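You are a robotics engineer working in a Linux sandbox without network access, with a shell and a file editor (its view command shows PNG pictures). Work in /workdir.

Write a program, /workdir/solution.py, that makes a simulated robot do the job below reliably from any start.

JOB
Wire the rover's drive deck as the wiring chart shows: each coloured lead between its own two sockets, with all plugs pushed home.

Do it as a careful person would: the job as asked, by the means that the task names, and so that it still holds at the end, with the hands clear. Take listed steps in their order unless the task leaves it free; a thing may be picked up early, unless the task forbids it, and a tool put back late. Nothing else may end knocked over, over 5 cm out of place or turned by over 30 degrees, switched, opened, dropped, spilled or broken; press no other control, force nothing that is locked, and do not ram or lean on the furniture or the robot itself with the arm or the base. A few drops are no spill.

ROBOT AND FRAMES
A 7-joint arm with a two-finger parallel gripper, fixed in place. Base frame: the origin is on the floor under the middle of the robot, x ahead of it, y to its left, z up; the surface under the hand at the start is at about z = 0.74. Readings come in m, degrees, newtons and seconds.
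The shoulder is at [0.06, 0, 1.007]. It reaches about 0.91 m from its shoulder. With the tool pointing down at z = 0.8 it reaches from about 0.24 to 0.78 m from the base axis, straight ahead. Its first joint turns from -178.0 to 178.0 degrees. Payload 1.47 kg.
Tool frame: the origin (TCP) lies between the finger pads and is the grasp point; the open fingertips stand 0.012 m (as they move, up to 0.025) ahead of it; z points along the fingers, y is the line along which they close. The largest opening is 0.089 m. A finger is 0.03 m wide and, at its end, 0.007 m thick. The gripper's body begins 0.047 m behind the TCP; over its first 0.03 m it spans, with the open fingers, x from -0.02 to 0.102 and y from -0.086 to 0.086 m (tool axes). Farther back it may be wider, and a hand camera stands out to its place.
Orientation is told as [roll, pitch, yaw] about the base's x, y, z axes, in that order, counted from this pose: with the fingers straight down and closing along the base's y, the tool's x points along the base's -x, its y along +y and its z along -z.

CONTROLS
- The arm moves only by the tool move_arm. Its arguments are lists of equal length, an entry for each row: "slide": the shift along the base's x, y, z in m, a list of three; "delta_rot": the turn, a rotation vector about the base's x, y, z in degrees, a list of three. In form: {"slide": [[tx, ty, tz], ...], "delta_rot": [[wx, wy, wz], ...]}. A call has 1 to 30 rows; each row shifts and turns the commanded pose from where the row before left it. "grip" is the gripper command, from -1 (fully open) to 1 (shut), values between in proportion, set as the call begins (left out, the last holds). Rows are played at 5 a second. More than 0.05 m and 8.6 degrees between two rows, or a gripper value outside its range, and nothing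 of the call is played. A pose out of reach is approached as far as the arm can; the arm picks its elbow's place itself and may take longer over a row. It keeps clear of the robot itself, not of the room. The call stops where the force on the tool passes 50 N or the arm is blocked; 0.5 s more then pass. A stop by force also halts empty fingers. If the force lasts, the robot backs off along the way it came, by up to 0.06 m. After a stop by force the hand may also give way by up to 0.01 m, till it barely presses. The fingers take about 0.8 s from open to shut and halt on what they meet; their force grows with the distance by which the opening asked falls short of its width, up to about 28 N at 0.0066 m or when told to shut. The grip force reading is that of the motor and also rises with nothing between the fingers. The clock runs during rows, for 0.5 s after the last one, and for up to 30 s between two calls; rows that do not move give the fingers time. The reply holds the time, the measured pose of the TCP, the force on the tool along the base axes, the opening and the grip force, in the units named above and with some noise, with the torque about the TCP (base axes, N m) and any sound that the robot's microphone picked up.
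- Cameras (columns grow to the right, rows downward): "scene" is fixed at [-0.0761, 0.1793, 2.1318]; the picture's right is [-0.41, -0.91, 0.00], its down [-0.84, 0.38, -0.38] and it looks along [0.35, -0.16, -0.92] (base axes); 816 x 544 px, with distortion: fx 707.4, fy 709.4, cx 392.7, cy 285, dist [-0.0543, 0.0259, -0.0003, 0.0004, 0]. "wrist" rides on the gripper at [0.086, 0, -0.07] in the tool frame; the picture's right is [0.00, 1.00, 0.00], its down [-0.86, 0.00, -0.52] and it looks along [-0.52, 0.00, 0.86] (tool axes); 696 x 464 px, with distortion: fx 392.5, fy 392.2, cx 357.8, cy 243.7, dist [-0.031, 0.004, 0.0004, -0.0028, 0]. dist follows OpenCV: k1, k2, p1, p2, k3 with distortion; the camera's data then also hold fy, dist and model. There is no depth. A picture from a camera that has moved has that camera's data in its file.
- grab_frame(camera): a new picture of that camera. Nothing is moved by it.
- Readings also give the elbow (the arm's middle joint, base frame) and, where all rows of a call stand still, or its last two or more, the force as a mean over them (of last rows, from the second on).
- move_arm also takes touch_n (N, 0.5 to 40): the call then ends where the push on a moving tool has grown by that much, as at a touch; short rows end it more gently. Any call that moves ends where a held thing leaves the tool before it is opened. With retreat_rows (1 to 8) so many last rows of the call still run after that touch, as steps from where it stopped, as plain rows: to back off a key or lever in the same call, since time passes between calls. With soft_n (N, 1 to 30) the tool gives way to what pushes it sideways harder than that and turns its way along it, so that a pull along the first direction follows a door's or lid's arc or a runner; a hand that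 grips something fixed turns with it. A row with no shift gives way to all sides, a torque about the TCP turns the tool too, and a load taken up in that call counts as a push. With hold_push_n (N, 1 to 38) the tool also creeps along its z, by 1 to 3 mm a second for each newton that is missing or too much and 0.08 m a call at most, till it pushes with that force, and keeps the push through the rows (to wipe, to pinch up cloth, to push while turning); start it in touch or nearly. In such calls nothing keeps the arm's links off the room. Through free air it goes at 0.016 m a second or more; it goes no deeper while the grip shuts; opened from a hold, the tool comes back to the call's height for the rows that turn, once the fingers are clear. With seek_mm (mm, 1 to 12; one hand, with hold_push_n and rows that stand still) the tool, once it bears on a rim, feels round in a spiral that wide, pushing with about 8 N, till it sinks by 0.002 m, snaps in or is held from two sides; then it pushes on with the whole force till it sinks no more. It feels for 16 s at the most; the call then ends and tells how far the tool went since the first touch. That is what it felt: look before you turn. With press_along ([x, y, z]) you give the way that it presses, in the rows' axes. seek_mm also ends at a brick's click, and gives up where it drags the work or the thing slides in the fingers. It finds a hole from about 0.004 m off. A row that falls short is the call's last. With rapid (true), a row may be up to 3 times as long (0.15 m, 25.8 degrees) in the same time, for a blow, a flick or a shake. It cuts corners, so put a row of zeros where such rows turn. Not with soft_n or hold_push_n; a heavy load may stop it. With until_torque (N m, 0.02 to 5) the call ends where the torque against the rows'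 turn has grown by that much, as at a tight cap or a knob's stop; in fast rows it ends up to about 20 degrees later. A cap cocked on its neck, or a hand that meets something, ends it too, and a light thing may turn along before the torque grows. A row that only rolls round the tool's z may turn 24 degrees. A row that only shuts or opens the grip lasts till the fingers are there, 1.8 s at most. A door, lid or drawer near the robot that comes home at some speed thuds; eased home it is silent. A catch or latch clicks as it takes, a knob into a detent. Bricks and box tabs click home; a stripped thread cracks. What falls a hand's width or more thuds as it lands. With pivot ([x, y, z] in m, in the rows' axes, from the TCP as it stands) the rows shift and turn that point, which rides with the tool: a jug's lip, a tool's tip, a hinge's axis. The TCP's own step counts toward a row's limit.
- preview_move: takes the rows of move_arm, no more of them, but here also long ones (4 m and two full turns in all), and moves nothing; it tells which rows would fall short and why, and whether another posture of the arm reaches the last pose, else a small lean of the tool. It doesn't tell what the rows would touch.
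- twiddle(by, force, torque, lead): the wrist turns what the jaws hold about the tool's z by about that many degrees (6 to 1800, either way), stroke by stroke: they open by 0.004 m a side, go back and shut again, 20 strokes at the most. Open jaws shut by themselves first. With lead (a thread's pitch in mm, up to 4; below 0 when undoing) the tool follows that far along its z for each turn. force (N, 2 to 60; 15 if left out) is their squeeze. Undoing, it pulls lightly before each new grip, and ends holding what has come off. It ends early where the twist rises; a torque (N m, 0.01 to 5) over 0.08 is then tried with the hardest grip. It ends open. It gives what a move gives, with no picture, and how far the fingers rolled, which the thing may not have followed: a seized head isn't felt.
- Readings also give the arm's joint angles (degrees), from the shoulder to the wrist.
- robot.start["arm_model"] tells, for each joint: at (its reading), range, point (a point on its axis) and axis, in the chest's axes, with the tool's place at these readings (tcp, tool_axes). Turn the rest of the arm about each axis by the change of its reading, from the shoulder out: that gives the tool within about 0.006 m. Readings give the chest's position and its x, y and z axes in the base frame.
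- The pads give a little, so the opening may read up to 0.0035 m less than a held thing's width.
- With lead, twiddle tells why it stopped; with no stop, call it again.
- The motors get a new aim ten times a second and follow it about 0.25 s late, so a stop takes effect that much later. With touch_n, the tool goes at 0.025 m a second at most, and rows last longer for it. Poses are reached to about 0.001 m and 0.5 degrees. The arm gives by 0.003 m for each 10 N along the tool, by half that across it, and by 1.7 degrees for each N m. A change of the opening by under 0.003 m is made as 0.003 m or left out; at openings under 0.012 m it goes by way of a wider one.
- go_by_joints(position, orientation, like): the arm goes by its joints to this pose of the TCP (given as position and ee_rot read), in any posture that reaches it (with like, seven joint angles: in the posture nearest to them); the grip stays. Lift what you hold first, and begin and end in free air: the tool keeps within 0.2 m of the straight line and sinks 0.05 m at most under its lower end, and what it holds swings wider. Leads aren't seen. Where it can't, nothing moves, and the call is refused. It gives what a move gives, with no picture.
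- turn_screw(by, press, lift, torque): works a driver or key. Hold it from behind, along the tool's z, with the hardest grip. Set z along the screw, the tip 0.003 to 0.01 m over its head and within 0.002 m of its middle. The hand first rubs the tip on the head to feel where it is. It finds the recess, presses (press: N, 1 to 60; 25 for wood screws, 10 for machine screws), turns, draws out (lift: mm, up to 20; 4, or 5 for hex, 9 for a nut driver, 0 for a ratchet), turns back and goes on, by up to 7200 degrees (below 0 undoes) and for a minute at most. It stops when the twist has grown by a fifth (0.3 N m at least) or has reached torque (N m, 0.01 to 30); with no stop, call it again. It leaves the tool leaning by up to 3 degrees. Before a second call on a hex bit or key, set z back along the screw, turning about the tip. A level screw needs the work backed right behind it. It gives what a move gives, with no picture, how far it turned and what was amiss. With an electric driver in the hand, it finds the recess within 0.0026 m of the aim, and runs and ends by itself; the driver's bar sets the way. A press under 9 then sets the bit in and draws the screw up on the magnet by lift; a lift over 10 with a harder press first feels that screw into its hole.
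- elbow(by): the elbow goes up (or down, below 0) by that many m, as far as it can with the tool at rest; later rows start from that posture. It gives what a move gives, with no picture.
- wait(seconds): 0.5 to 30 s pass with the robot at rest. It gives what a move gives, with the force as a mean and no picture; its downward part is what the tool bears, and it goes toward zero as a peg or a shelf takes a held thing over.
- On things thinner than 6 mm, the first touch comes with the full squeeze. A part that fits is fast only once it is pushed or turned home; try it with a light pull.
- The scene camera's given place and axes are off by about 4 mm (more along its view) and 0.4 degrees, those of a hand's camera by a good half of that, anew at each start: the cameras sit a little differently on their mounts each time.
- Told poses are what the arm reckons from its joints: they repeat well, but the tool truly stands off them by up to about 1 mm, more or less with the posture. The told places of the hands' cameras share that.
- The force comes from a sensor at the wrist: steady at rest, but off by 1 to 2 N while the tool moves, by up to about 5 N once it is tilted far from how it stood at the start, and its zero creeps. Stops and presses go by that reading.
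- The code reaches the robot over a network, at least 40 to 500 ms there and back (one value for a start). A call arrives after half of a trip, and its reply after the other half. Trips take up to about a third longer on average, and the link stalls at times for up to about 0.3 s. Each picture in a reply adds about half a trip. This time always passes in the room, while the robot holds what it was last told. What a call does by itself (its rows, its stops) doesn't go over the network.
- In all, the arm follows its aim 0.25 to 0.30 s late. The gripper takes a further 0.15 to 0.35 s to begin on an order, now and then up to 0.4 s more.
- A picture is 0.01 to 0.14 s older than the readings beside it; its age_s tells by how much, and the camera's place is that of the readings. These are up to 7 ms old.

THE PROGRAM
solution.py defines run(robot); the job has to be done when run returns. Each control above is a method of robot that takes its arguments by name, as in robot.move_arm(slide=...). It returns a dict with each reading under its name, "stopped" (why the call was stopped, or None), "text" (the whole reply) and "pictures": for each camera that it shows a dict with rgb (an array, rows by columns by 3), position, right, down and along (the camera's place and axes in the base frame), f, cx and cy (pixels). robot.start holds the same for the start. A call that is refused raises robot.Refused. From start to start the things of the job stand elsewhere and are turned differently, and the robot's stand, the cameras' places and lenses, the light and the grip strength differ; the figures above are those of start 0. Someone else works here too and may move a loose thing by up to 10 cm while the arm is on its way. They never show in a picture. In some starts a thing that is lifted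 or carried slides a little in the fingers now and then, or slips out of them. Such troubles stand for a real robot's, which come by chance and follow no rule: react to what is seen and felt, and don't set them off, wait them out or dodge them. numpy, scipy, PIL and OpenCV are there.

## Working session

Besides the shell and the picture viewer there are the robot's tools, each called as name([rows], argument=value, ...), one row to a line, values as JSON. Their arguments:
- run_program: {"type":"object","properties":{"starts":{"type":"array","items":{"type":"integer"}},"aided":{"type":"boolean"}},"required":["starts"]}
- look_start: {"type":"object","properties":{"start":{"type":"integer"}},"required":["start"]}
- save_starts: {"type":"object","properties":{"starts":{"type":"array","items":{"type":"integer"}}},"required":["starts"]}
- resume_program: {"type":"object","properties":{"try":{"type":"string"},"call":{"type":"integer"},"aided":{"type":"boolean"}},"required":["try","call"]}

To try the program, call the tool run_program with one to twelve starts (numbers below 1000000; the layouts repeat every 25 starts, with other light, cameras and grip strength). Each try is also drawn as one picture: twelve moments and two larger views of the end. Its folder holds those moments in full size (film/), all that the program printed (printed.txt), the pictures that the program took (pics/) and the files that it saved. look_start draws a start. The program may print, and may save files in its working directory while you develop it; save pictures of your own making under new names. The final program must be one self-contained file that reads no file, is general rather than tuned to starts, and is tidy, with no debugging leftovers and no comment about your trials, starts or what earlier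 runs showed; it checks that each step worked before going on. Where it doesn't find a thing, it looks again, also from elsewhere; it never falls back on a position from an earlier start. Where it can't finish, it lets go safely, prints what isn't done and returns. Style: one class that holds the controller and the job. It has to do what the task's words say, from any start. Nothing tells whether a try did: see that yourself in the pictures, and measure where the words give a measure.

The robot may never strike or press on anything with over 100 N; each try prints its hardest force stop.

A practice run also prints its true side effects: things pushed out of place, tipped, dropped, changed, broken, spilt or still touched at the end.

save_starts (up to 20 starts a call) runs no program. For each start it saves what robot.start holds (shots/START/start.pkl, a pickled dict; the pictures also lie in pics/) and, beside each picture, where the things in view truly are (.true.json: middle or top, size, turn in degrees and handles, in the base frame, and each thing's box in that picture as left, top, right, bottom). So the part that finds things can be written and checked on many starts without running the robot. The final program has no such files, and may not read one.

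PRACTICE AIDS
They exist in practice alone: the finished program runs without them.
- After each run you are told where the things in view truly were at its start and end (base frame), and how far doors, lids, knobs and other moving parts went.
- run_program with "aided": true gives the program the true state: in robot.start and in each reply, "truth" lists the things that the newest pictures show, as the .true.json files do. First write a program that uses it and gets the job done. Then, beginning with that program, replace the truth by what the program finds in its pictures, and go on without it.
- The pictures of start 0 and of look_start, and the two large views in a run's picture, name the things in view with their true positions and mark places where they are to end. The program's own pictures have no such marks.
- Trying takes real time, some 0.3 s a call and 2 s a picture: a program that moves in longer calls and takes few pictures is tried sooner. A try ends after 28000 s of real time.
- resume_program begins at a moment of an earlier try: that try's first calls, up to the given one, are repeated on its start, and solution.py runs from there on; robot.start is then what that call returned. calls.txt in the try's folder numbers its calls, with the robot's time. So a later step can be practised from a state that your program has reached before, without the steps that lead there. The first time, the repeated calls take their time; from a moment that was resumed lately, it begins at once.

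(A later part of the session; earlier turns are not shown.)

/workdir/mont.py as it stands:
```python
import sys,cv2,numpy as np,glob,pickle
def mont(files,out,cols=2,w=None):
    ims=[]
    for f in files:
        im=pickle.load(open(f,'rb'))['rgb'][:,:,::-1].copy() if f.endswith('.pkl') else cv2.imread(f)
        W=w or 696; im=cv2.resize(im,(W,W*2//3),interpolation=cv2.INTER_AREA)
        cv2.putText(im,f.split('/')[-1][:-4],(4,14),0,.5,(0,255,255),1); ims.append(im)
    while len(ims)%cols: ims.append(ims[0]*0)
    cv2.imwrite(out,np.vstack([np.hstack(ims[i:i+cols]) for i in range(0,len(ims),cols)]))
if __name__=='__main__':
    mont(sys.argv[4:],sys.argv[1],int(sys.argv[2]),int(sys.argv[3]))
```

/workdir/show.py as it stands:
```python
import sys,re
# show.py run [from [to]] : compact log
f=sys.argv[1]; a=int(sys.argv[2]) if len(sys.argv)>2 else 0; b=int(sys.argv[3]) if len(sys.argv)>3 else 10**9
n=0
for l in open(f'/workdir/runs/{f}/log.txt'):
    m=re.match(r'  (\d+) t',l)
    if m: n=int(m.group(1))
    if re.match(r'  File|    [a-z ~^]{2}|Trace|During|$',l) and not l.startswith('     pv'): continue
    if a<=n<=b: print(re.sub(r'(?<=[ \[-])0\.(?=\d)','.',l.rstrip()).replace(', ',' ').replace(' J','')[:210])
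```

View /workdir/runs/020_start0/film.png

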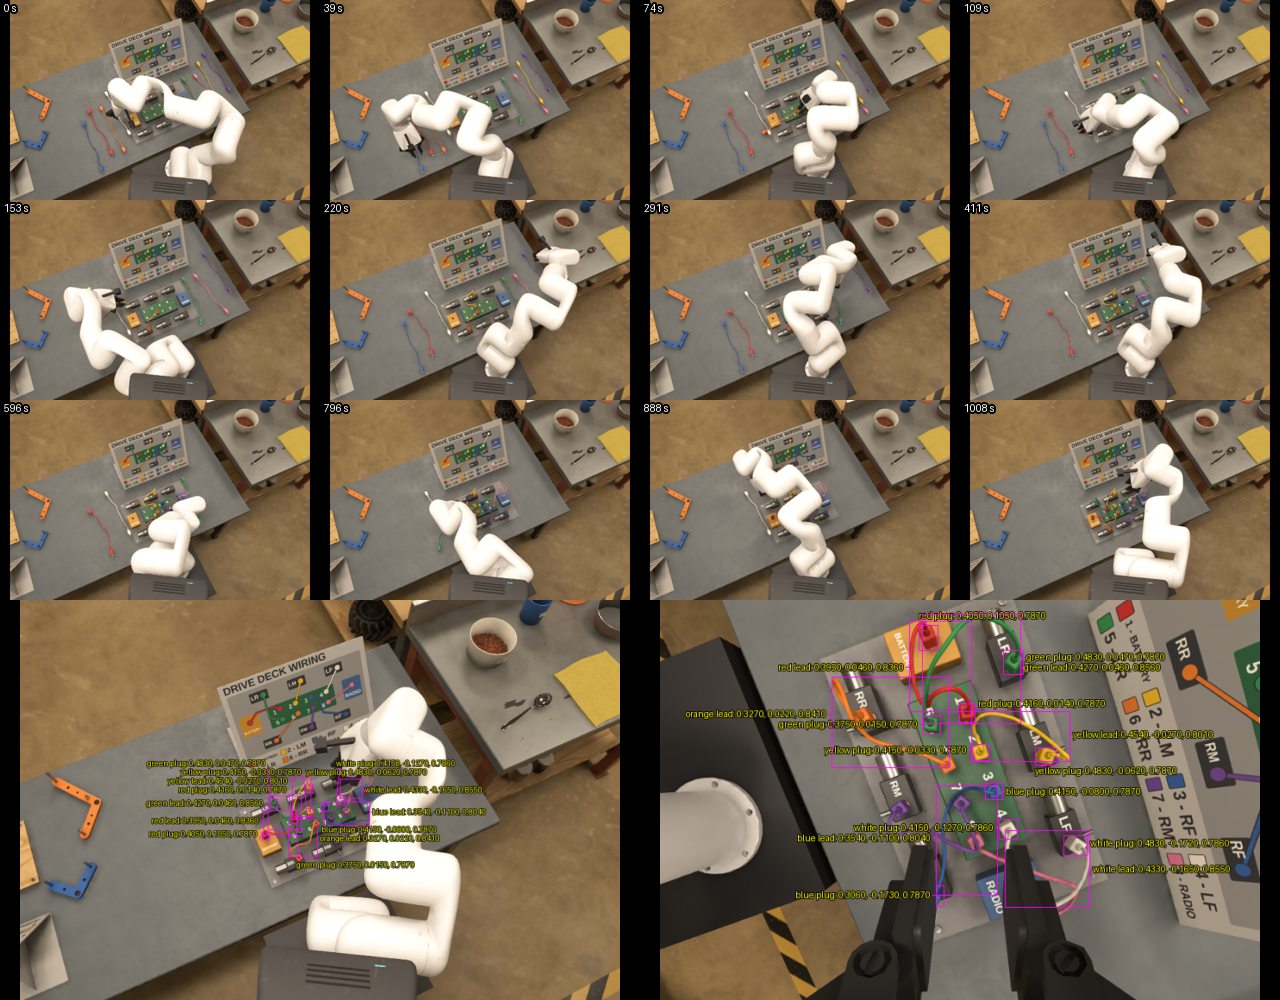

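View /workdir/v/a.png

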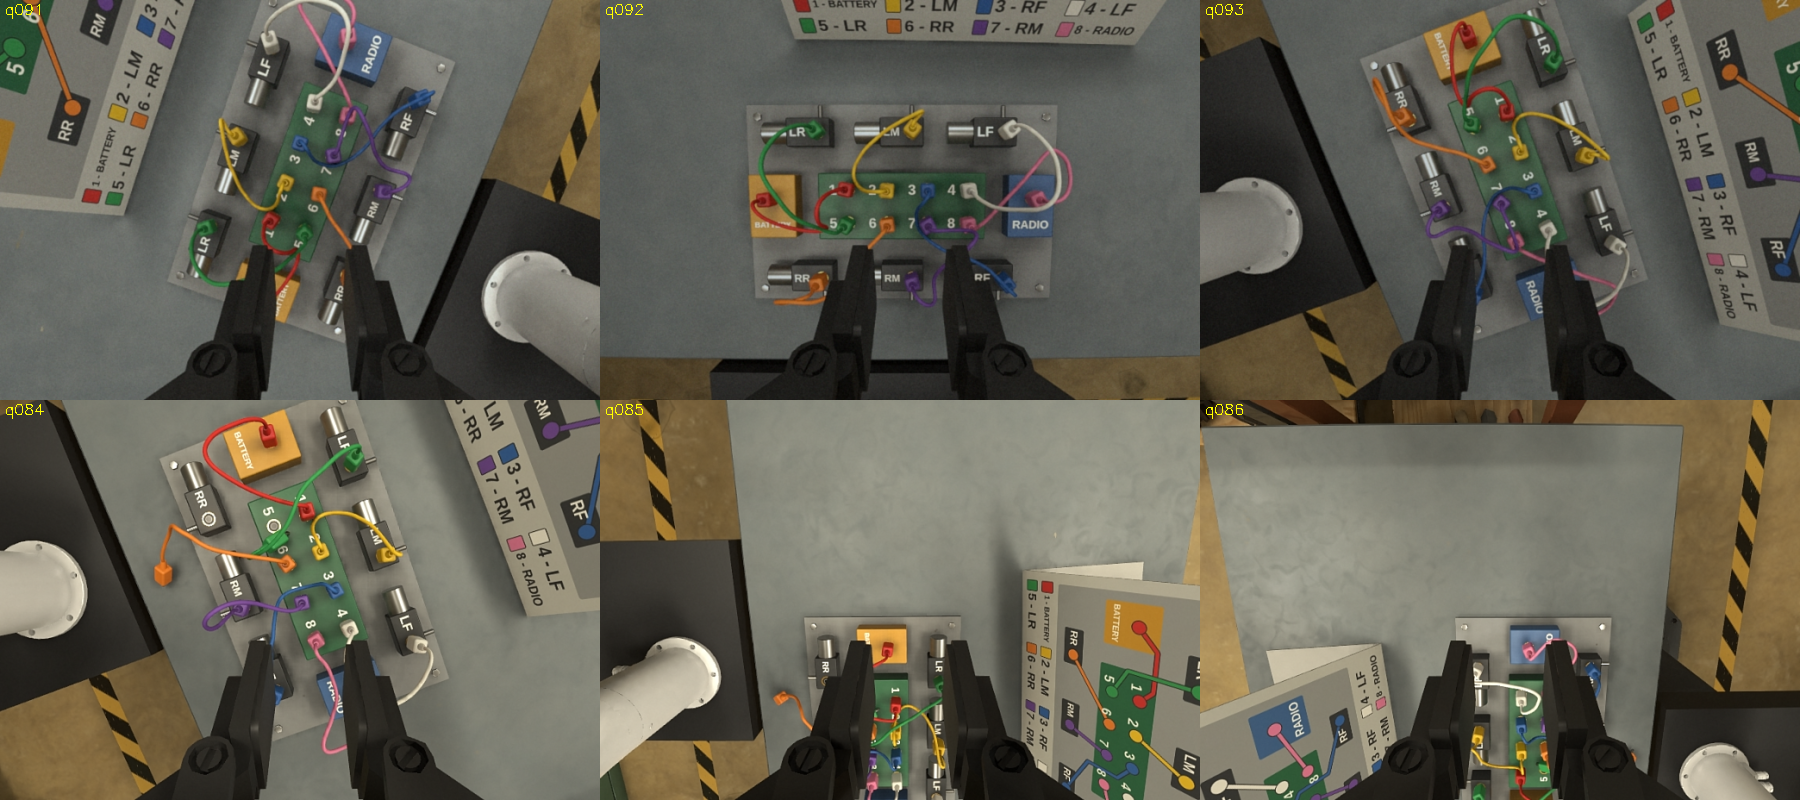

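```bash
cd /workdir && R=runs/020_start2; python3 mont.py v/a.png 3 600 $R/q030.png $R/q031.png $R/q034.png $R/q038.png $R/q039.png $R/q040.png; python3 show.py 020_start2 360 426
```

```text
  360 t612 mo1 grip=0.4151 [.4084 .0788 .8018] [83.0 -37.8] F [1.6 -.6 1.9] M [.0 .05 -.03] .0259 .0
  361 t617 mo4 touc=4 [.4076 .0789 .9010] [83.1 -37.8] F [.2 -.2 -.6] M [.0 .03 -.03] .0259 .0
  362 t618 mo5  [.4072 .0787 1.0130] [83.3 -14.8] F [.7 .1 -.5] M [-.01 .1 -.02] .0259 .0
wire_end [green] call 362
take [green] call 362
  363 t621 go0  [.4349 -.3699 1.1699] [-90.1 17.8] F [.2 .2 -.7] M [-.03 .03 -.02] .0259 .0 [-28 2 -11 85 -14 82 52]
   pic 64
 find_plugs -> [[[.2257 -.3119 .7484 182.6 -.0035 -.0029] [.4995 -.3041 .7484 -.9618 .0117 .0037]] shot]
  367 t626 mo17 grip=0.4151 [.2504 -.4303 .9071] [-177.0 42.3] F [1.2 .1 -.1] M [.03 .14 .01] .0259 .0 [-37 23 -15 103 -28 82 135]
   pic 65
   refit True [.2262 -.3128 .7484 182.8 -.0324 -.0061] .4s err [2.2 1.3 .4] yaw 1 true dip 0
  370 t628 mo5 grip=0.4151 [.2712 -.3103 .8315] [-177.4 59.9] F [1.2 -.1 .2] M [.06 .09 .0] .0259 .1
   pic 66
   refit True [.2263 -.3133 .7484 183.5 -.0247 -.0004] .5s err [2.3 .8 .4] yaw 1 true dip 0
  373 t630 mo3 grip=0.4151 [.2562 -.3114 .7946] [-176.7 60.3] F [.9 -.3 -.2] M [.07 .11 -.03] .0259 .0
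  374 t632 mo3 touc=8 [.2450 -.3117 .7662] [-176.2 60.1] F [1.5 -.3 -.1] M [.07 .12 -.05] .0259 .0
  375 t633 mo1 grip=1.0000 [.2449 -.3117 .7664] [-176.3 59.8] F [1.0 -.2 .2] M [.08 .09 -.05] .016 27.4
  376 t634 mo2  [.2452 -.3130 .8067] [-176.3 59.8] F [1.6 -.2 -.2] M [.06 .12 -.03] .016 28.0
bring_first [5 LR] call 376
 lay_ways -> [95 90 120 100]
  378 t642 mo30  [.3664 .0687 .9352] [-85.3 45.3] F [-.1 -.3 -.8] M [-.01 -.01 .0] .016 27.6 [-1 -13 38 139 -31 78 134]
  379 t645 mo13  [.3733 -.0420 .8638] [-111.6 -15.7] F [.1 .8 .0] M [-.11 .02 .0] .016 27.9 [-5 -22 -12 158 17 43 84]
plug_in [5] call 379
   pic 67 believed [-5.7  0.  26. ] a30 off-vertical 14 | true [-6.   .1 26.4] off-vertical 15 at [.378 -.03 .84]
  381 t646 mo2  [.3729 -.0409 .8360] [-111.6 -15.8] F [.3 .4 .2] M [-.05 .06 .02] .016 27.8
  382 t648 mo2 touc=6 [.3737 -.0402 .8214] [-111.6 -15.7] F [.2 .8 .3] M [-.11 .05 .02] .016 27.8
swivel [14.3 -111.6] call 382
  383 t650 mo7 hold=13 [.3729 -.0435 .8171] [-111.4 -16.2] F [-1.8 5.3 12.4] M [.2 .14 .06] .016 27.9
  384 t651 mo5 hold=13 grip=0.7075 [.3729 -.0436 .8170] [-111.3 -16.3] F [-1.5 6.5 12.3] M [.25 .08 .06] .016 17.3
  385 t653 mo7 hold=13 [.3702 -.0497 .8138] [-111.3 -16.6] F [-.5 8.0 13.6] M [.38 .06 .07] .016 17.3
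  386 t655 mo5 hold=10 grip=1.0000 soft=1 [.3699 -.0487 .8140] [-111.8 -15.4] F [1.5 3.2 8.8] M [.11 .01 .03] .016 28.1
  387 t672 mo3 hold=28 seek=6 soft=1 [.3685 -.0470 .8140] [-113.6 -13.0] F [4.2 5.1 4.0] M [.1 -.14 .0] .016 27.9  the tool went since the first touch: [-.0011 .0018 -.0002]
   peek after seek
   pic 68 believed [-7.7  0.  24.5] a17 off-vertical 4 | true [-8.1 -.6 25.5] off-vertical 4 at [.375 -.035 .791]
feel_tip [.7727] call 388
  389 t674 mo6 hold=24 [.3691 -.0475 .8094] [-113.6 -13.4] F [-4.1 5.0 23.4] M [.46 .16 .1] .016 27.4  heard: snap
  390 t674 wa0  [.3691 -.0475 .8094] [-113.6 -13.4] F [-4.0 5.0 23.4] M [.47 .19 .1] .016 28.4 [-4 -14 -11 162 22 30 81]
  391 t676 wa0  [.3692 -.0475 .8094] [-113.6 -13.4] F [-4.0 4.7 23.5] M [.5 .19 .1] .016 28.0 [-4 -14 -11 162 22 30 81]
  392 t677 wa0  [.3692 -.0476 .8094] [-113.6 -13.4] F [-4.0 5.1 23.0] M [.45 .16 .09] .016 27.9 [-4 -14 -11 162 22 30 81]
  393 t678 mo2  [.3683 -.0470 .8128] [-114.4 -12.7] F [11.3 2.8 -14.1] M [-.1 -.36 -.09] .016 27.6
  394 t679 wa0  [.3683 -.0471 .8128] [-114.4 -12.7] F [11.7 2.8 -14.5] M [-.1 -.28 -.08] .016 27.7 [-4 -15 -10 163 20 30 83]
  395 t680 wa0  [.3683 -.0471 .8128] [-114.4 -12.7] F [11.4 2.9 -14.1] M [-.13 -.3 -.09] .016 28.8 [-4 -15 -10 162 20 30 83]
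  396 t681 wa0  [.3683 -.0471 .8129] [-114.4 -12.7] F [11.4 3.0 -13.9] M [-.15 -.3 -.09] .016 27.9 [-4 -15 -10 162 20 30 83]
   peek after feel
   pic 69 believed [-7.5  1.9 16. ] a6 off-vertical 6 | true [-8.4 -.8 25.4] off-vertical 4 at [.375 -.035 .79]
  398 t683 mo2  [.3708 -.0457 .8331] [-111.1 -6.2] F [.6 .7 -.3] M [-.08 .09 .02] .016 28.0  heard: pop
  399 t684 mo2 touc=6 [.3726 -.0453 .8197] [-111.7 -6.0] F [.3 .5 .0] M [-.07 .05 .02] .016 27.9  stopped in row 2: the force on the tool changed by as much as was asked; the commanded pose now lies on the row'
  400 t686 mo4 hold=2 soft=1 [.3727 -.0453 .8197] [-111.7 -6.0] F [-.4 .8 2.6] M [-.06 .13 .03] .016 27.8
  401 t687 mo1 grip=0.4151 [.3727 -.0454 .8190] [-111.6 -6.0] F [.3 .8 -.2] M [-.09 .05 .02] .0259 .1
  402 t692 mo4 touc=4 [.3723 -.0455 .9190] [-111.6 -6.0] F [.4 .6 -.2] M [-.06 .07 .01] .0259 .1
  403 t693 mo5  [.3727 -.0458 1.0131] [-111.6 -5.9] F [.4 .6 -.2] M [-.06 .07 .01] .0259 .0
wire_end [green] call 403
take [green] call 403
  404 t698 go0  [.4355 .1696 1.1699] [90.1 18.1] F [.5 .6 .1] M [-.06 .08 .05] .0259 .0 [26 -16 -10 103 15 88 -73]
   pic 70
 find_plugs -> [[[.3815 .1747 .7504 103.3 -9.2 5.9]] shot]
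  407 t700 mo8 grip=0.4151 [.5012 .1882 .9099] [103.1 37.0] F [.9 1.1 .3] M [-.13 .1 .13] .0259 .1
   pic 71
   refit True [.3825 .1746 .7555 107.2 30.4 7.2] .4s err [.7 .8 1. ] yaw 1 true dip 35
  410 t702 mo4 grip=0.4095 [.3814 .1776 .8504] [107.2 29.6] F [.8 .7 .3] M [-.09 .11 .1] .0259 .1
   pic 72
   refit True [.3828 .1745 .7558 108.2 33.5 3.3] .4s err [1.  .7 1.4] yaw 2 true dip 35
  413 t704 mo3 grip=0.4151 [.3824 .1747 .8108] [108.3 26.7] F [.7 .9 .2] M [-.1 .1 .09] .0259 .2
  414 t706 mo3 touc=8 [.3846 .1689 .7813] [108.3 26.3] F [.5 1.1 .1] M [-.13 .07 .07] .0259 .0
  415 t707 mo1 grip=1.0000 [.3846 .1690 .7813] [108.3 26.3] F [.4 .9 .2] M [-.11 .05 .06] .016 28.0
  416 t708 mo2  [.3847 .1695 .8216] [108.1 26.4] F [.9 .7 .2] M [-.07 .12 .09] .016 27.9
bring_second [LR 5] call 416
  418 t712 mo17  [.4991 .0073 .8606] [29.9 -29.8] F [.9 .2 -.3] M [.0 .12 -.01] .016 28.2 [7 23 0 104 -11 81 -18]
plug_in [LR] call 418
   pic 73 believed [-5.6  0.  26.3] a30 off-vertical 0 | true [-7.6  .4 26.9] off-vertical 1 at [.482 -.003 .841]
  420 t713 mo2  [.4998 .0074 .8346] [29.8 -30.2] F [1.1 -.1 -.7] M [.03 .17 -.04] .016 27.3
  421 t715 mo2 touc=6 [.4998 .0075 .8178] [30.0 -30.0] F [.9 -.2 -.1] M [.07 .11 -.04] .016 28.2
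  422 t719 mo3 hold=28 seek=6 soft=1 [.5020 .0090 .8043] [28.8 -34.4] F [1.1 -.1 .3] M [.05 .11 -.04] .016 28.1  the tool went since the first touch: [.0017 .0013 -.0088] heard: snap stopped in row 3: it sank a
rock_home [29.9 13] call 422
  423 t720 mo4 hold=2 soft=1 [.5021 .0090 .8043] [28.9 -34.5] F [.1 -.1 2.5] M [.04 .19 -.05] .016 27.9
  424 t722 mo1 grip=0.4151 [.5019 .0089 .8030] [28.8 -34.5] F [1.2 .1 -.1] M [.02 .16 -.04] .0259 .1
  425 t726 mo4 touc=4 [.5022 .0090 .9034] [28.9 -34.5] F [1.0 .3 -.7] M [-.02 .18 -.03] .0259 .2
  426 t728 mo5  [.5021 .0091 1.0131] [29.0 -15.0] F [.7 .2 -.5] M [-.01 .12 .0] .0259 .1
wire_end [white] call 426
take [white] call 426
```

View /workdir/v/a.png

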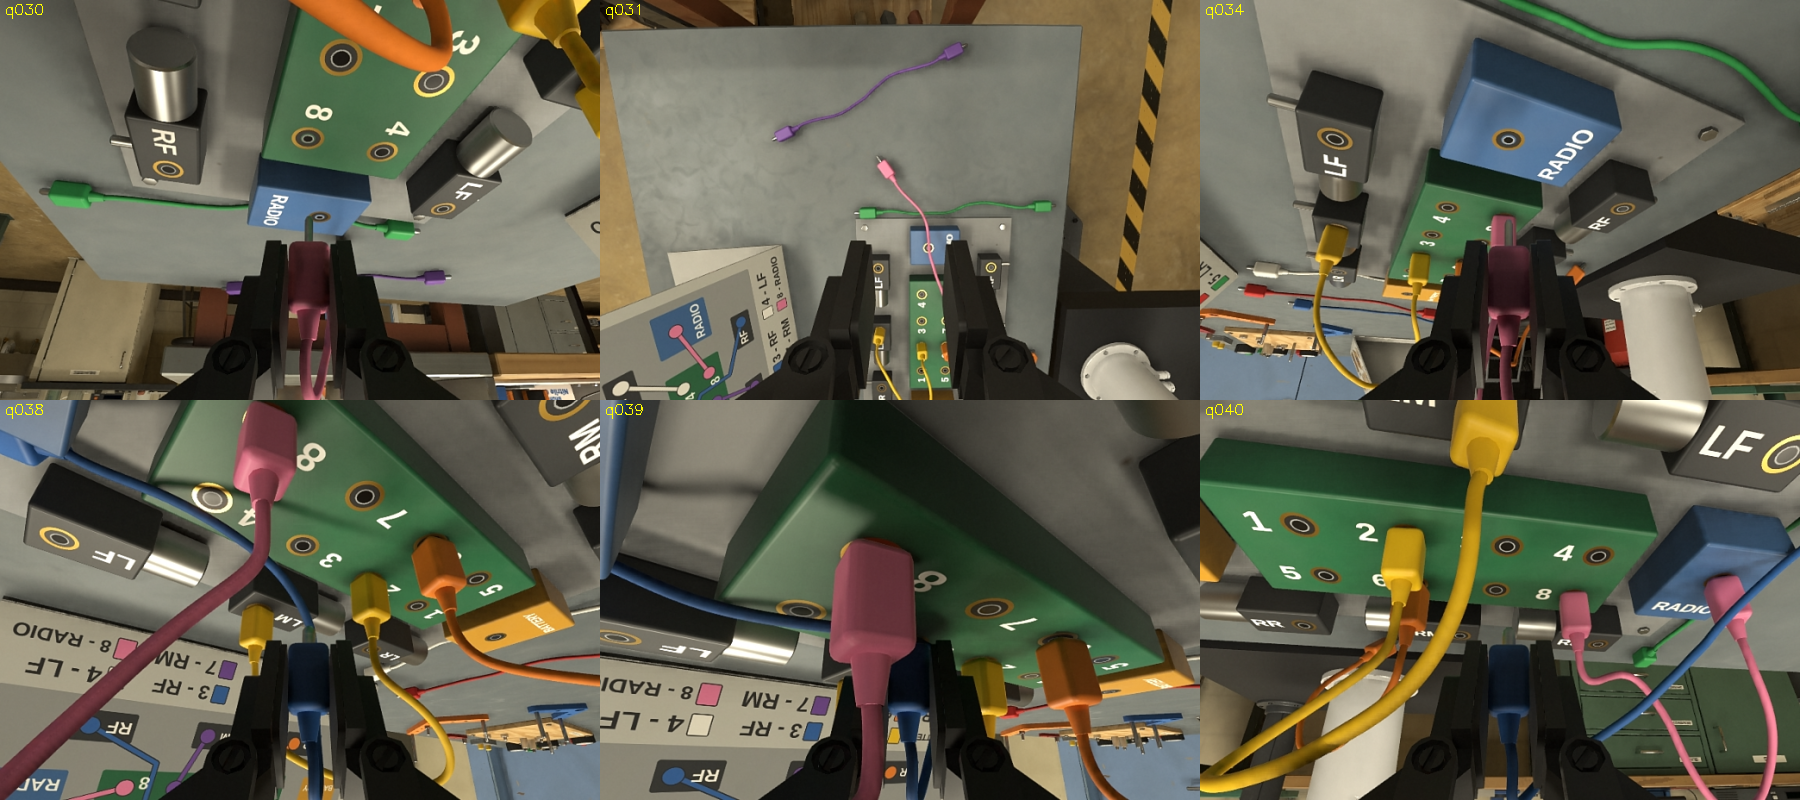

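```bash
cd /workdir && R=runs/020_start5; python3 mont.py v/a.png 3 600 $R/q0{79,83,84,85,86,87,91,92,93}.png; python3 show.py 020_start5 392 466 | cut -c1-170 | grep -v "hold=14\|hold=28 soft"
```

```text
  392 t704 mo3 grip=0.4151 [.4714 .2223 .8015] [62.7 45.3] F [-.5 .4 .0] M [-.05 -.02 -.06] .0259 .0
  393 t706 mo3 touc=8 [.4723 .2275 .7723] [62.6 45.1] F [-.3 .5 -.1] M [-.07 -.01 -.06] .0259 .0
  394 t707 mo1 grip=1.0000 [.4722 .2275 .7723] [62.6 45.1] F [-.5 .6 -.2] M [-.05 -.03 -.07] .016 28.0
  395 t708 mo2  [.4728 .2259 .8117] [62.6 45.2] F [-.4 .8 -.4] M [-.08 -.03 -.08] .016 27.8
bring_second [BATTERY 1] call 395
  397 t712 mo15  [.5047 .1755 .8595] [93.9 -29.9] F [.3 -.3 -.7] M [.02 .05 -.02] .016 28.0 [24 20 10 110 -31 69 -44]
plug_in [BATTERY] call 397
   pic 80 believed [-6.5  0.  26.3] a30 off-vertical 0 | true [-7.5  .2 22.2] off-vertical 3 at [.506 .158 .844]
  399 t713 mo2  [.5046 .1758 .8322] [93.9 -29.9] F [.5 -.3 -.8] M [.01 .09 -.03] .016 27.8
  400 t714 mo2 touc=6 [.5040 .1754 .8169] [94.4 -30.3] F [.5 -.5 -.8] M [.04 .09 -.02] .016 27.8
  401 t722 mo3 hold=28 seek=6 soft=1 [.5038 .1729 .8026] [93.1 -32.1] F [.7 -.8 .7] M [.13 .02 .0] .016 27.8  the tool went since the first touch: [-.0002 -.0027 -.009] h
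rock_home [93.9 12] call 401
  402 t723 mo4 hold=2 soft=1 [.5038 .1729 .8025] [93.1 -32.1] F [-.2 -1.2 2.4] M [.11 .05 -.01] .016 27.9
  403 t724 mo1 grip=0.4151 [.5034 .1731 .8024] [93.1 -32.2] F [-1.0 -.8 2.5] M [.02 .06 .01] .0259 .1
  404 t729 mo4 touc=4 [.5042 .1728 .9015] [93.1 -32.1] F [.6 -.4 -.6] M [.02 .11 -.03] .0259 .1
  405 t731 mo5  [.5042 .1729 1.0119] [93.5 -15.1] F [.6 -.5 -.6] M [.06 .1 -.01] .0259 .0
wire_end [green] call 405
take [green] call 405
  406 t734 go0  [.5360 -.2690 1.1693] [-90.2 18.0] F [.5 -.4 -.8] M [.04 .09 .0] .0259 .0 [-10 11 -15 74 -14 88 66]
   pic 81
 find_plugs -> [[[.4307 -.2102 .7475 166.0 -.0012 -.0023] [.6942 -.2846 .7474 347.6 -.0109 .0043]] shot]
  411 t738 mo16 grip=0.4151 [.6501 -.3985 .9054] [-12.4 42.0] F [.1 .3 -.6] M [-.04 -.01 -.03] .0259 .1 [-50 33 19 100 34 12 -57]
   pic 82
   refit True [.6947 -.2855 .7474 347.7 .0022 .0043] .4s err [-.3  1.7 -.6] yaw 3 true dip 0
  414 t741 mo5 grip=0.4151 [.6507 -.2757 .8306] [-12.1 60.0] F [-.1 .8 -.7] M [-.07 -.07 -.08] .0259 .1
   pic 83
   refit True [.6948 -.2867 .7475 347.0 .1382 .0106] .6s err [-.2  .5 -.5] yaw 2 true dip 0
  417 t743 mo3 grip=0.4151 [.6657 -.2798 .7933] [-13.1 60.0] F [-.2 .8 -.8] M [-.08 -.08 -.08] .0259 .0
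  418 t745 mo3 touc=8 [.6763 -.2823 .7661] [-13.1 60.0] F [.0 .8 -.6] M [-.08 -.05 -.09] .0259 .0
  419 t746 mo1 grip=1.0000 [.6764 -.2821 .7662] [-13.0 60.0] F [-.1 1.0 -.6] M [-.08 -.08 -.09] .016 27.6
  420 t747 mo2  [.6767 -.2828 .8052] [-13.1 59.5] F [-.2 .6 -.7] M [-.06 -.06 -.06] .016 27.2
bring_first [5 LR] call 420
 lay_ways -> [105 110 95 115]
  422 t754 mo30  [.4299 .2403 .9546] [-74.9 45.0] F [.4 -.2 -.8] M [-.04 .05 -.01] .016 28.3 [30 15 24 106 -39 93 140]
  423 t758 mo18  [.4837 .0652 .8647] [-6.0 -16.1] F [.9 -.2 -.4] M [.06 .14 -.01] .016 28.4 [10 12 -3 119 5 66 10]
plug_in [5] call 423
   pic 84 believed [-6.2  0.  26.7] a30 off-vertical 14 | true [-5.9  .6 25.3] off-vertical 14 at [.471 .066 .842]
  425 t759 mo2  [.4829 .0645 .8361] [-6.0 -16.0] F [.7 -.1 .1] M [.05 .11 -.01] .016 27.6
  426 t761 mo2 touc=6 [.4829 .0649 .8213] [-6.0 -16.0] F [.8 -.3 .4] M [.05 .1 -.01] .016 27.8
swivel [13.9 -6.0] call 426
  427 t763 mo7 hold=13 [.4838 .0636 .8133] [-6.0 -17.2] F [-8.6 -2.1 14.6] M [-.01 .66 .01] .016 27.8
  428 t764 mo5 hold=13 grip=0.7075 [.4840 .0638 .8132] [-6.0 -16.8] F [-8.9 -2.0 13.3] M [-.04 .63 .02] .016 17.5
  429 t766 mo6 hold=13 [.4903 .0634 .8121] [-6.0 -16.9] F [-8.5 -1.6 12.0] M [-.01 .57 .02] .016 16.9
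  430 t768 mo5 hold=10 grip=1.0000 soft=1 [.4895 .0627 .8123] [-6.0 -15.9] F [-2.2 -1.0 10.0] M [.02 .31 .0] .016 27.6
  431 t785 mo3 hold=28 seek=6 soft=1 [.4892 .0629 .8120] [-3.5 -15.7] F [-2.7 1.7 9.9] M [.09 .37 -.01] .016 27.9  the tool went since the first touch: [-.0004 .0002 -.00
   peek after seek
   pic 85 believed [-8.2  0.  25.2] a18 off-vertical 2 | true [-8.  -.1 24.1] off-vertical 1 at [.475 .064 .791]
rock_home [-6.0 13] call 432
  433 t787 mo7 hold=35 soft=1 [.4902 .0634 .8089] [-3.7 -17.1] F [-.2 -.8 33.0] M [.04 .71 .0] .016 28.1
  442 t806 mo4 hold=2 soft=1 [.4819 .0647 .8111] [-3.8 -7.1] F [2.1 .3 7.0] M [.03 .22 .0] .016 27.8
  443 t808 mo5  [.4797 .0640 .8519] [-3.8 -7.2] F [.6 .0 -.5] M [.02 .11 .0] .016 27.8
plug_in !! the plug did not go home
wire_end !! the plug did not go home
wire_end [green] call 443
bring_first [5 LR] call 443
 lay_ways -> [120 105 110 95]
  445 t815 mo30  [.4565 .0989 .8882] [-60.1 57.4] F [.1 .2 -.8] M [-.06 -.01 .01] .016 27.6 [12 6 29 137 -63 73 142]
  446 t818 mo13  [.4713 .0512 .8625] [-111.2 -17.8] F [.5 .7 -.1] M [-.1 .12 .02] .016 28.0 [-7 -5 8 143 28 38 90]
plug_in [5] call 446
   pic 86 believed [-8.2  0.  25.2] a18 off-vertical 0 | true [-7.   .2 22.7] off-vertical 0 at [.476 .064 .843]
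  448 t819 mo2  [.4695 .0508 .8342] [-111.2 -17.7] F [.6 .3 .1] M [-.04 .12 .04] .016 27.8
  449 t821 mo2 touc=6 [.4701 .0514 .8187] [-111.2 -17.7] F [.7 .4 .4] M [-.07 .14 .04] .016 28.0
  450 t830 mo3 hold=28 seek=6 soft=1 [.4689 .0468 .8051] [-111.1 -25.7] F [1.8 .7 -1.0] M [-.1 .16 .03] .016 27.5  the tool went since the first touch: [-.0021 -.004 -.00
   peek after seek
   pic 87 believed [-8.2  0.  25.2] a18 off-vertical 8 | true [-7.   .7 22.4] off-vertical 6 at [.474 .062 .788]
rock_home [-111.2 13] call 451
  452 t832 mo7 hold=35 soft=1 [.4687 .0465 .8039] [-110.4 -27.8] F [-1.8 2.3 34.6] M [.32 .06 .05] .016 28.0
  461 t851 mo4 hold=2 soft=1 [.4736 .0555 .8096] [-111.3 -15.8] F [1.5 -.2 7.8] M [.13 -.04 .06] .016 27.4
  462 t853 mo5  [.4701 .0548 .8499] [-111.2 -15.5] F [.9 .3 -.4] M [-.02 .16 .04] .016 27.6
plug_in !! the plug did not go home
wire_end !! the plug did not go home
wire_end [green] call 462
put_back [] call 462
  464 t861 mo30  [.6499 -.2737 .8095] [-13.2 52.3] F [.1 .8 -.6] M [-.08 .0 -.07] .016 27.6 [-73 60 62 118 34 -35 -79]
  465 t862 mo2  [.6771 -.2817 .7863] [-12.8 60.2] F [-.1 1.2 -.5] M [-.09 -.01 -.13] .016 27.9
  466 t864 mo2 touc=5 [.6764 -.2822 .7678] [-13.2 59.8] F [.0 .9 -.3] M [-.07 .01 -.09] .016 28.0
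```

View /workdir/v/a.png

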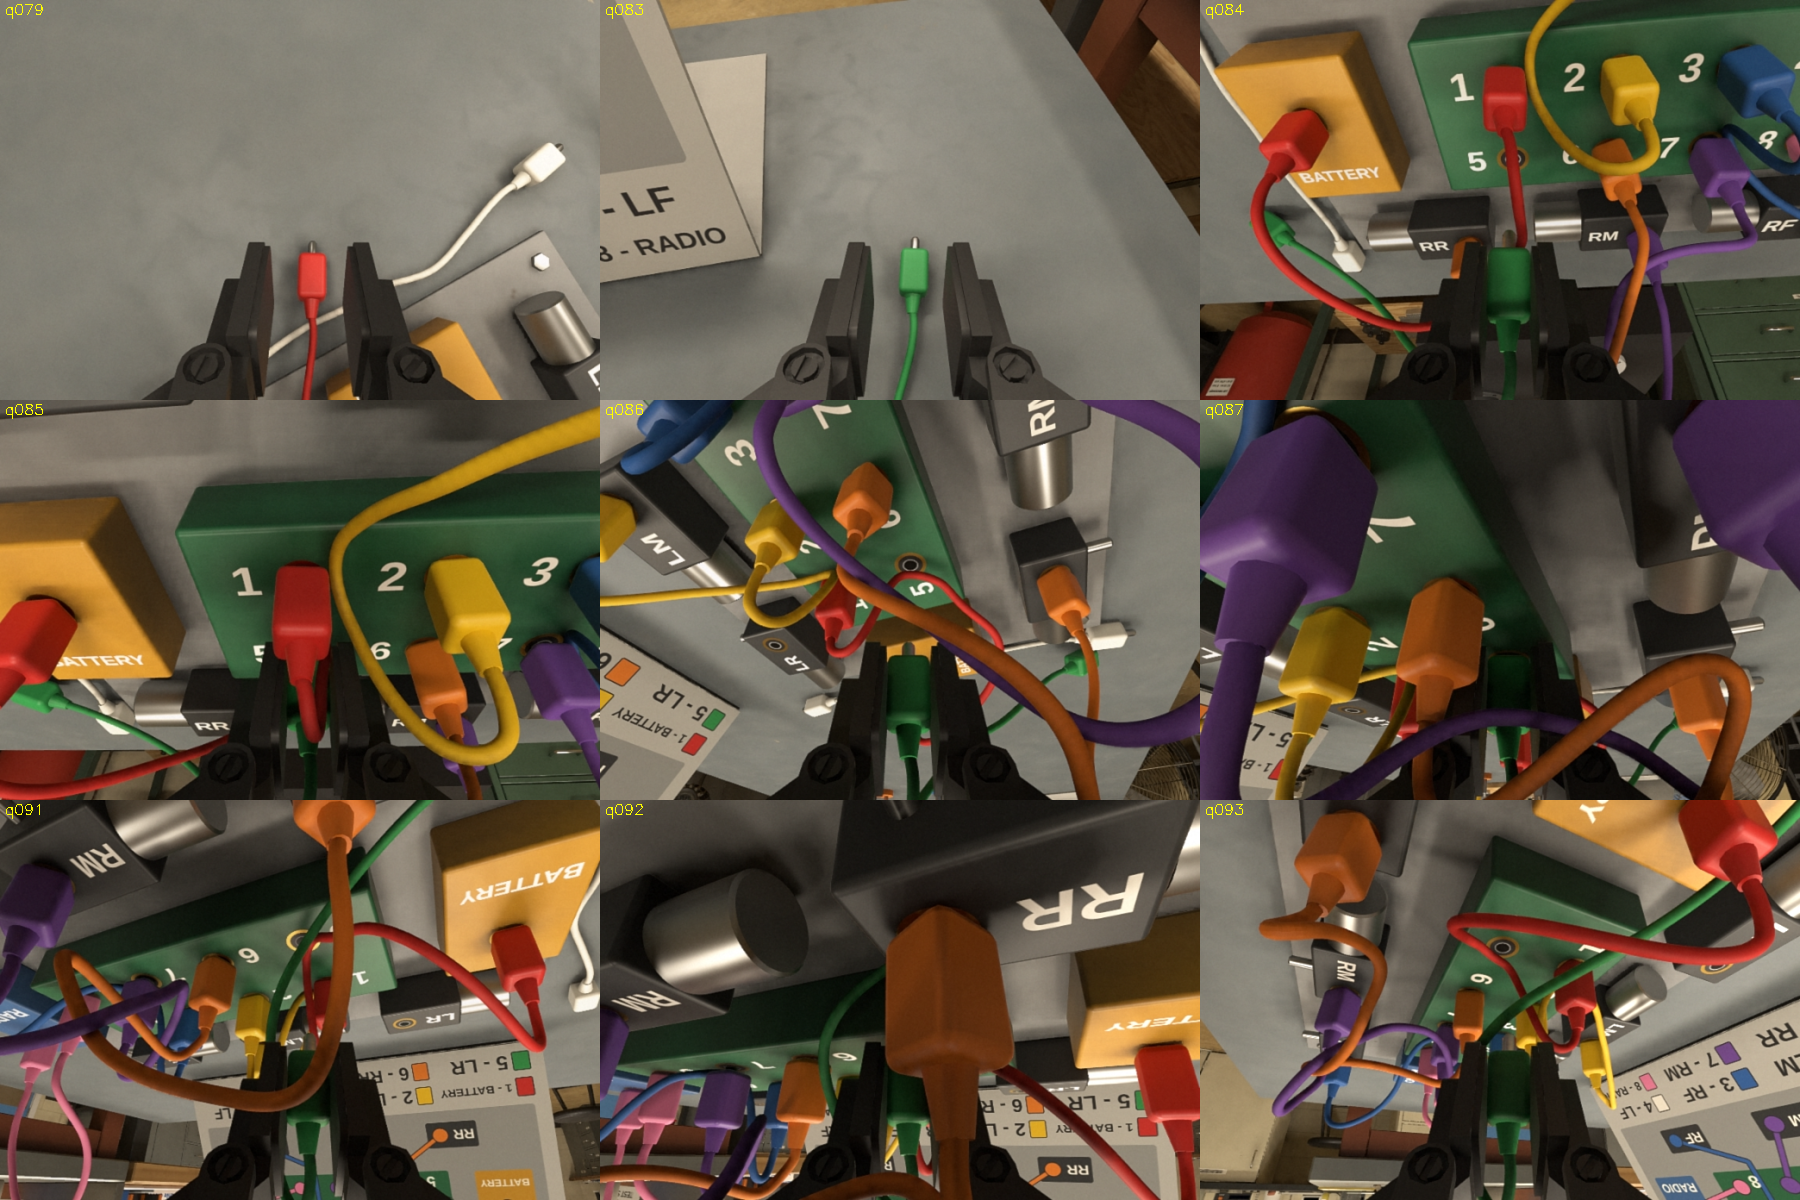

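```bash
cd /workdir && R=runs/020_start5; S=runs/020_start7; T=runs/020_start0; python3 mont.py v/a.png 3 600 $R/q0{50,51,52}.png $S/q0{52,53,54}.png $T/q0{49,56,58}.png; python3 show.py 020_start2 481 512 | cut -c1-200
```

```text
  481 t822 go0  [.3784 -.1447 1.0732] [69.9 25.0] F [.5 1.0 .1] M [-.11 .07 .03] .0259 .1 [-30 -21 -9 122 21 87 -110]
   pic 84
wire_end [orange] call 482
take [orange] call 482
  483 t825 go0  [.4353 .1692 1.1699] [89.9 18.0] F [.6 .7 -.3] M [-.06 .09 .05] .0259 .1 [23 -16 -7 103 15 88 -74]
   pic 85
  485 t829 go0  [.4357 -.3689 1.1696] [-89.9 18.1] F [.7 .3 -.6] M [-.04 .1 -.03] .0259 .1 [-19 2 -20 86 -14 81 52]
   pic 86
  487 t833 go0  [.4235 -.0659 1.0721] [49.9 25.2] F [.3 1.0 .0] M [-.11 .05 -.01] .0259 .1 [-24 -29 0 132 26 72 -81]
   pic 87
  489 t837 go0  [.4239 -.1330 1.0723] [-50.0 25.1] F [-.1 .4 -.6] M [-.06 -.03 -.01] .0259 .0 [-15 -34 2 138 -16 57 43]
   pic 88
  491 t842 go0  [.3674 -.0662 1.0722] [130.1 25.0] F [1.2 .9 -.1] M [-.08 .17 .11] .0259 .2 [8 -16 -26 114 7 101 -145]
   pic 89
 find_plugs -> [[[.2246 -.0383 .7513 231.3 12.5 13.6]] shot]
     pv would fall short: row 16 (row 16: the arm would meet the robot's body; short by .014 m and 5.0 degrees; no clear posture reaches the last pose from h
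     pv would fall short: row 16 (row 16: the arm would meet the robot's body; short by .009 m and 2.0 degrees; no clear posture reaches the last pose from h
     pv would fall short: row 16 (row 16: the arm would meet the robot's body; short by .01 m and 1.0 degrees; no clear posture reaches the last pose from he
  497 t849 mo30 grip=0.4151 [.3325 -.0976 .9679] [-97.2 20.1] F [.1 .0 -.3] M [.03 .02 .0] .0259 .0 [-23 -39 16 152 -11 65 91]
  498 t852 mo8 grip=0.4151 [.3277 -.1022 .9139] [-128.6 42.0] F [.4 .0 -.3] M [.01 .14 -.07] .0259 .5
   pic 90
   refit True [.2260 -.0384 .7552 230.1 34.0 18.0] .4s
  501 t854 mo5 grip=0.3786 [.2354 -.0494 .8521] [-129.8 24.8] F [38.0 -24.8 -9.2] M [-.31 -.28 -.22] .0355 21.7
take !! the hand did not get where it was going
wire_end !! the hand did not get where it was going
wire_end [orange] call 501
take [orange] call 501
  502 t855 mo6  [.2369 -.0511 .8647] [-129.7 24.4] F [8.6 -6.3 -4.7] M [-.05 -.01 -.09] .0488 5.4  stopped in row 2: the force on the tool passed its limit at 69 N (the readings are from after the sto
  503 t857 go0  [.2652 -.0347 .8788] [-111.2 20.1] F [7.4 -13.3 -10.1] M [-.22 .24 -.37] .0544 4.3 [-16 -40 23 164 -3 66 112] stopped: the force on the tool passed its limit at 77 N (the readings are 
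   pic 91
 find_plugs -> [[[.2260 -.0389 .7547 228.6 32.8 13.6]] shot]
  506 t862 mo7 grip=0.4151 [.2656 -.0469 .8891] [-112.2 20.9] F [12.3 -14.7 -14.2] M [-.23 .17 -.31] .0339 5.3  stopped in row 3: the force on the tool passed its limit at 60 N (the readings are from 
take !! the hand did not get where it was going
wire_end !! the hand did not get where it was going
wire_end [orange] call 506
unplug [6] call 506
unplug !! the plugged-in end is out of reach
wire_end !! the plugged-in end is out of reach
wire_end [orange] call 506
take [orange] call 506
  507 t863 mo5  [.2611 -.0516 .9055] [-113.5 21.7] F [8.4 -11.3 -12.7] M [-.13 .26 -.27] .0512 3.4  stopped in row 3: the force on the tool passed its limit at 85 N (the readings are from after the st
  508 t864 go0  [.2706 -.0440 .9011] [-100.8 19.4] F [6.6 -14.6 -14.2] M [-.43 .23 -.39] .0509 2.8 [-16 -43 21 162 -4 69 99] stopped: the force on the tool passed its limit at 70 N (the readings are f
   pic 92
 find_plugs -> [[[.2262 -.0389 .7543 230.3 31.8 12.8]] shot]
  511 t869 mo8 grip=0.4151 [.2668 -.0544 .9072] [-102.4 20.5] F [7.8 -11.5 -15.5] M [-.35 .05 -.23] .0365 2.6  stopped in row 3: the force on the tool passed its limit at 61 N (the readings are from a
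take !! the hand did not get where it was going
wire_end !! the hand did not get where it was going
wire_end [orange] call 511
take [orange] call 511
  512 t870 mo5  [.2583 -.0618 .9119] [-103.5 21.2] F [7.6 -9.5 -15.6] M [-.18 .14 -.24] .048 3.2  stopped in row 3: the force on the tool passed its limit at 72 N (the readings are from after the stop
```

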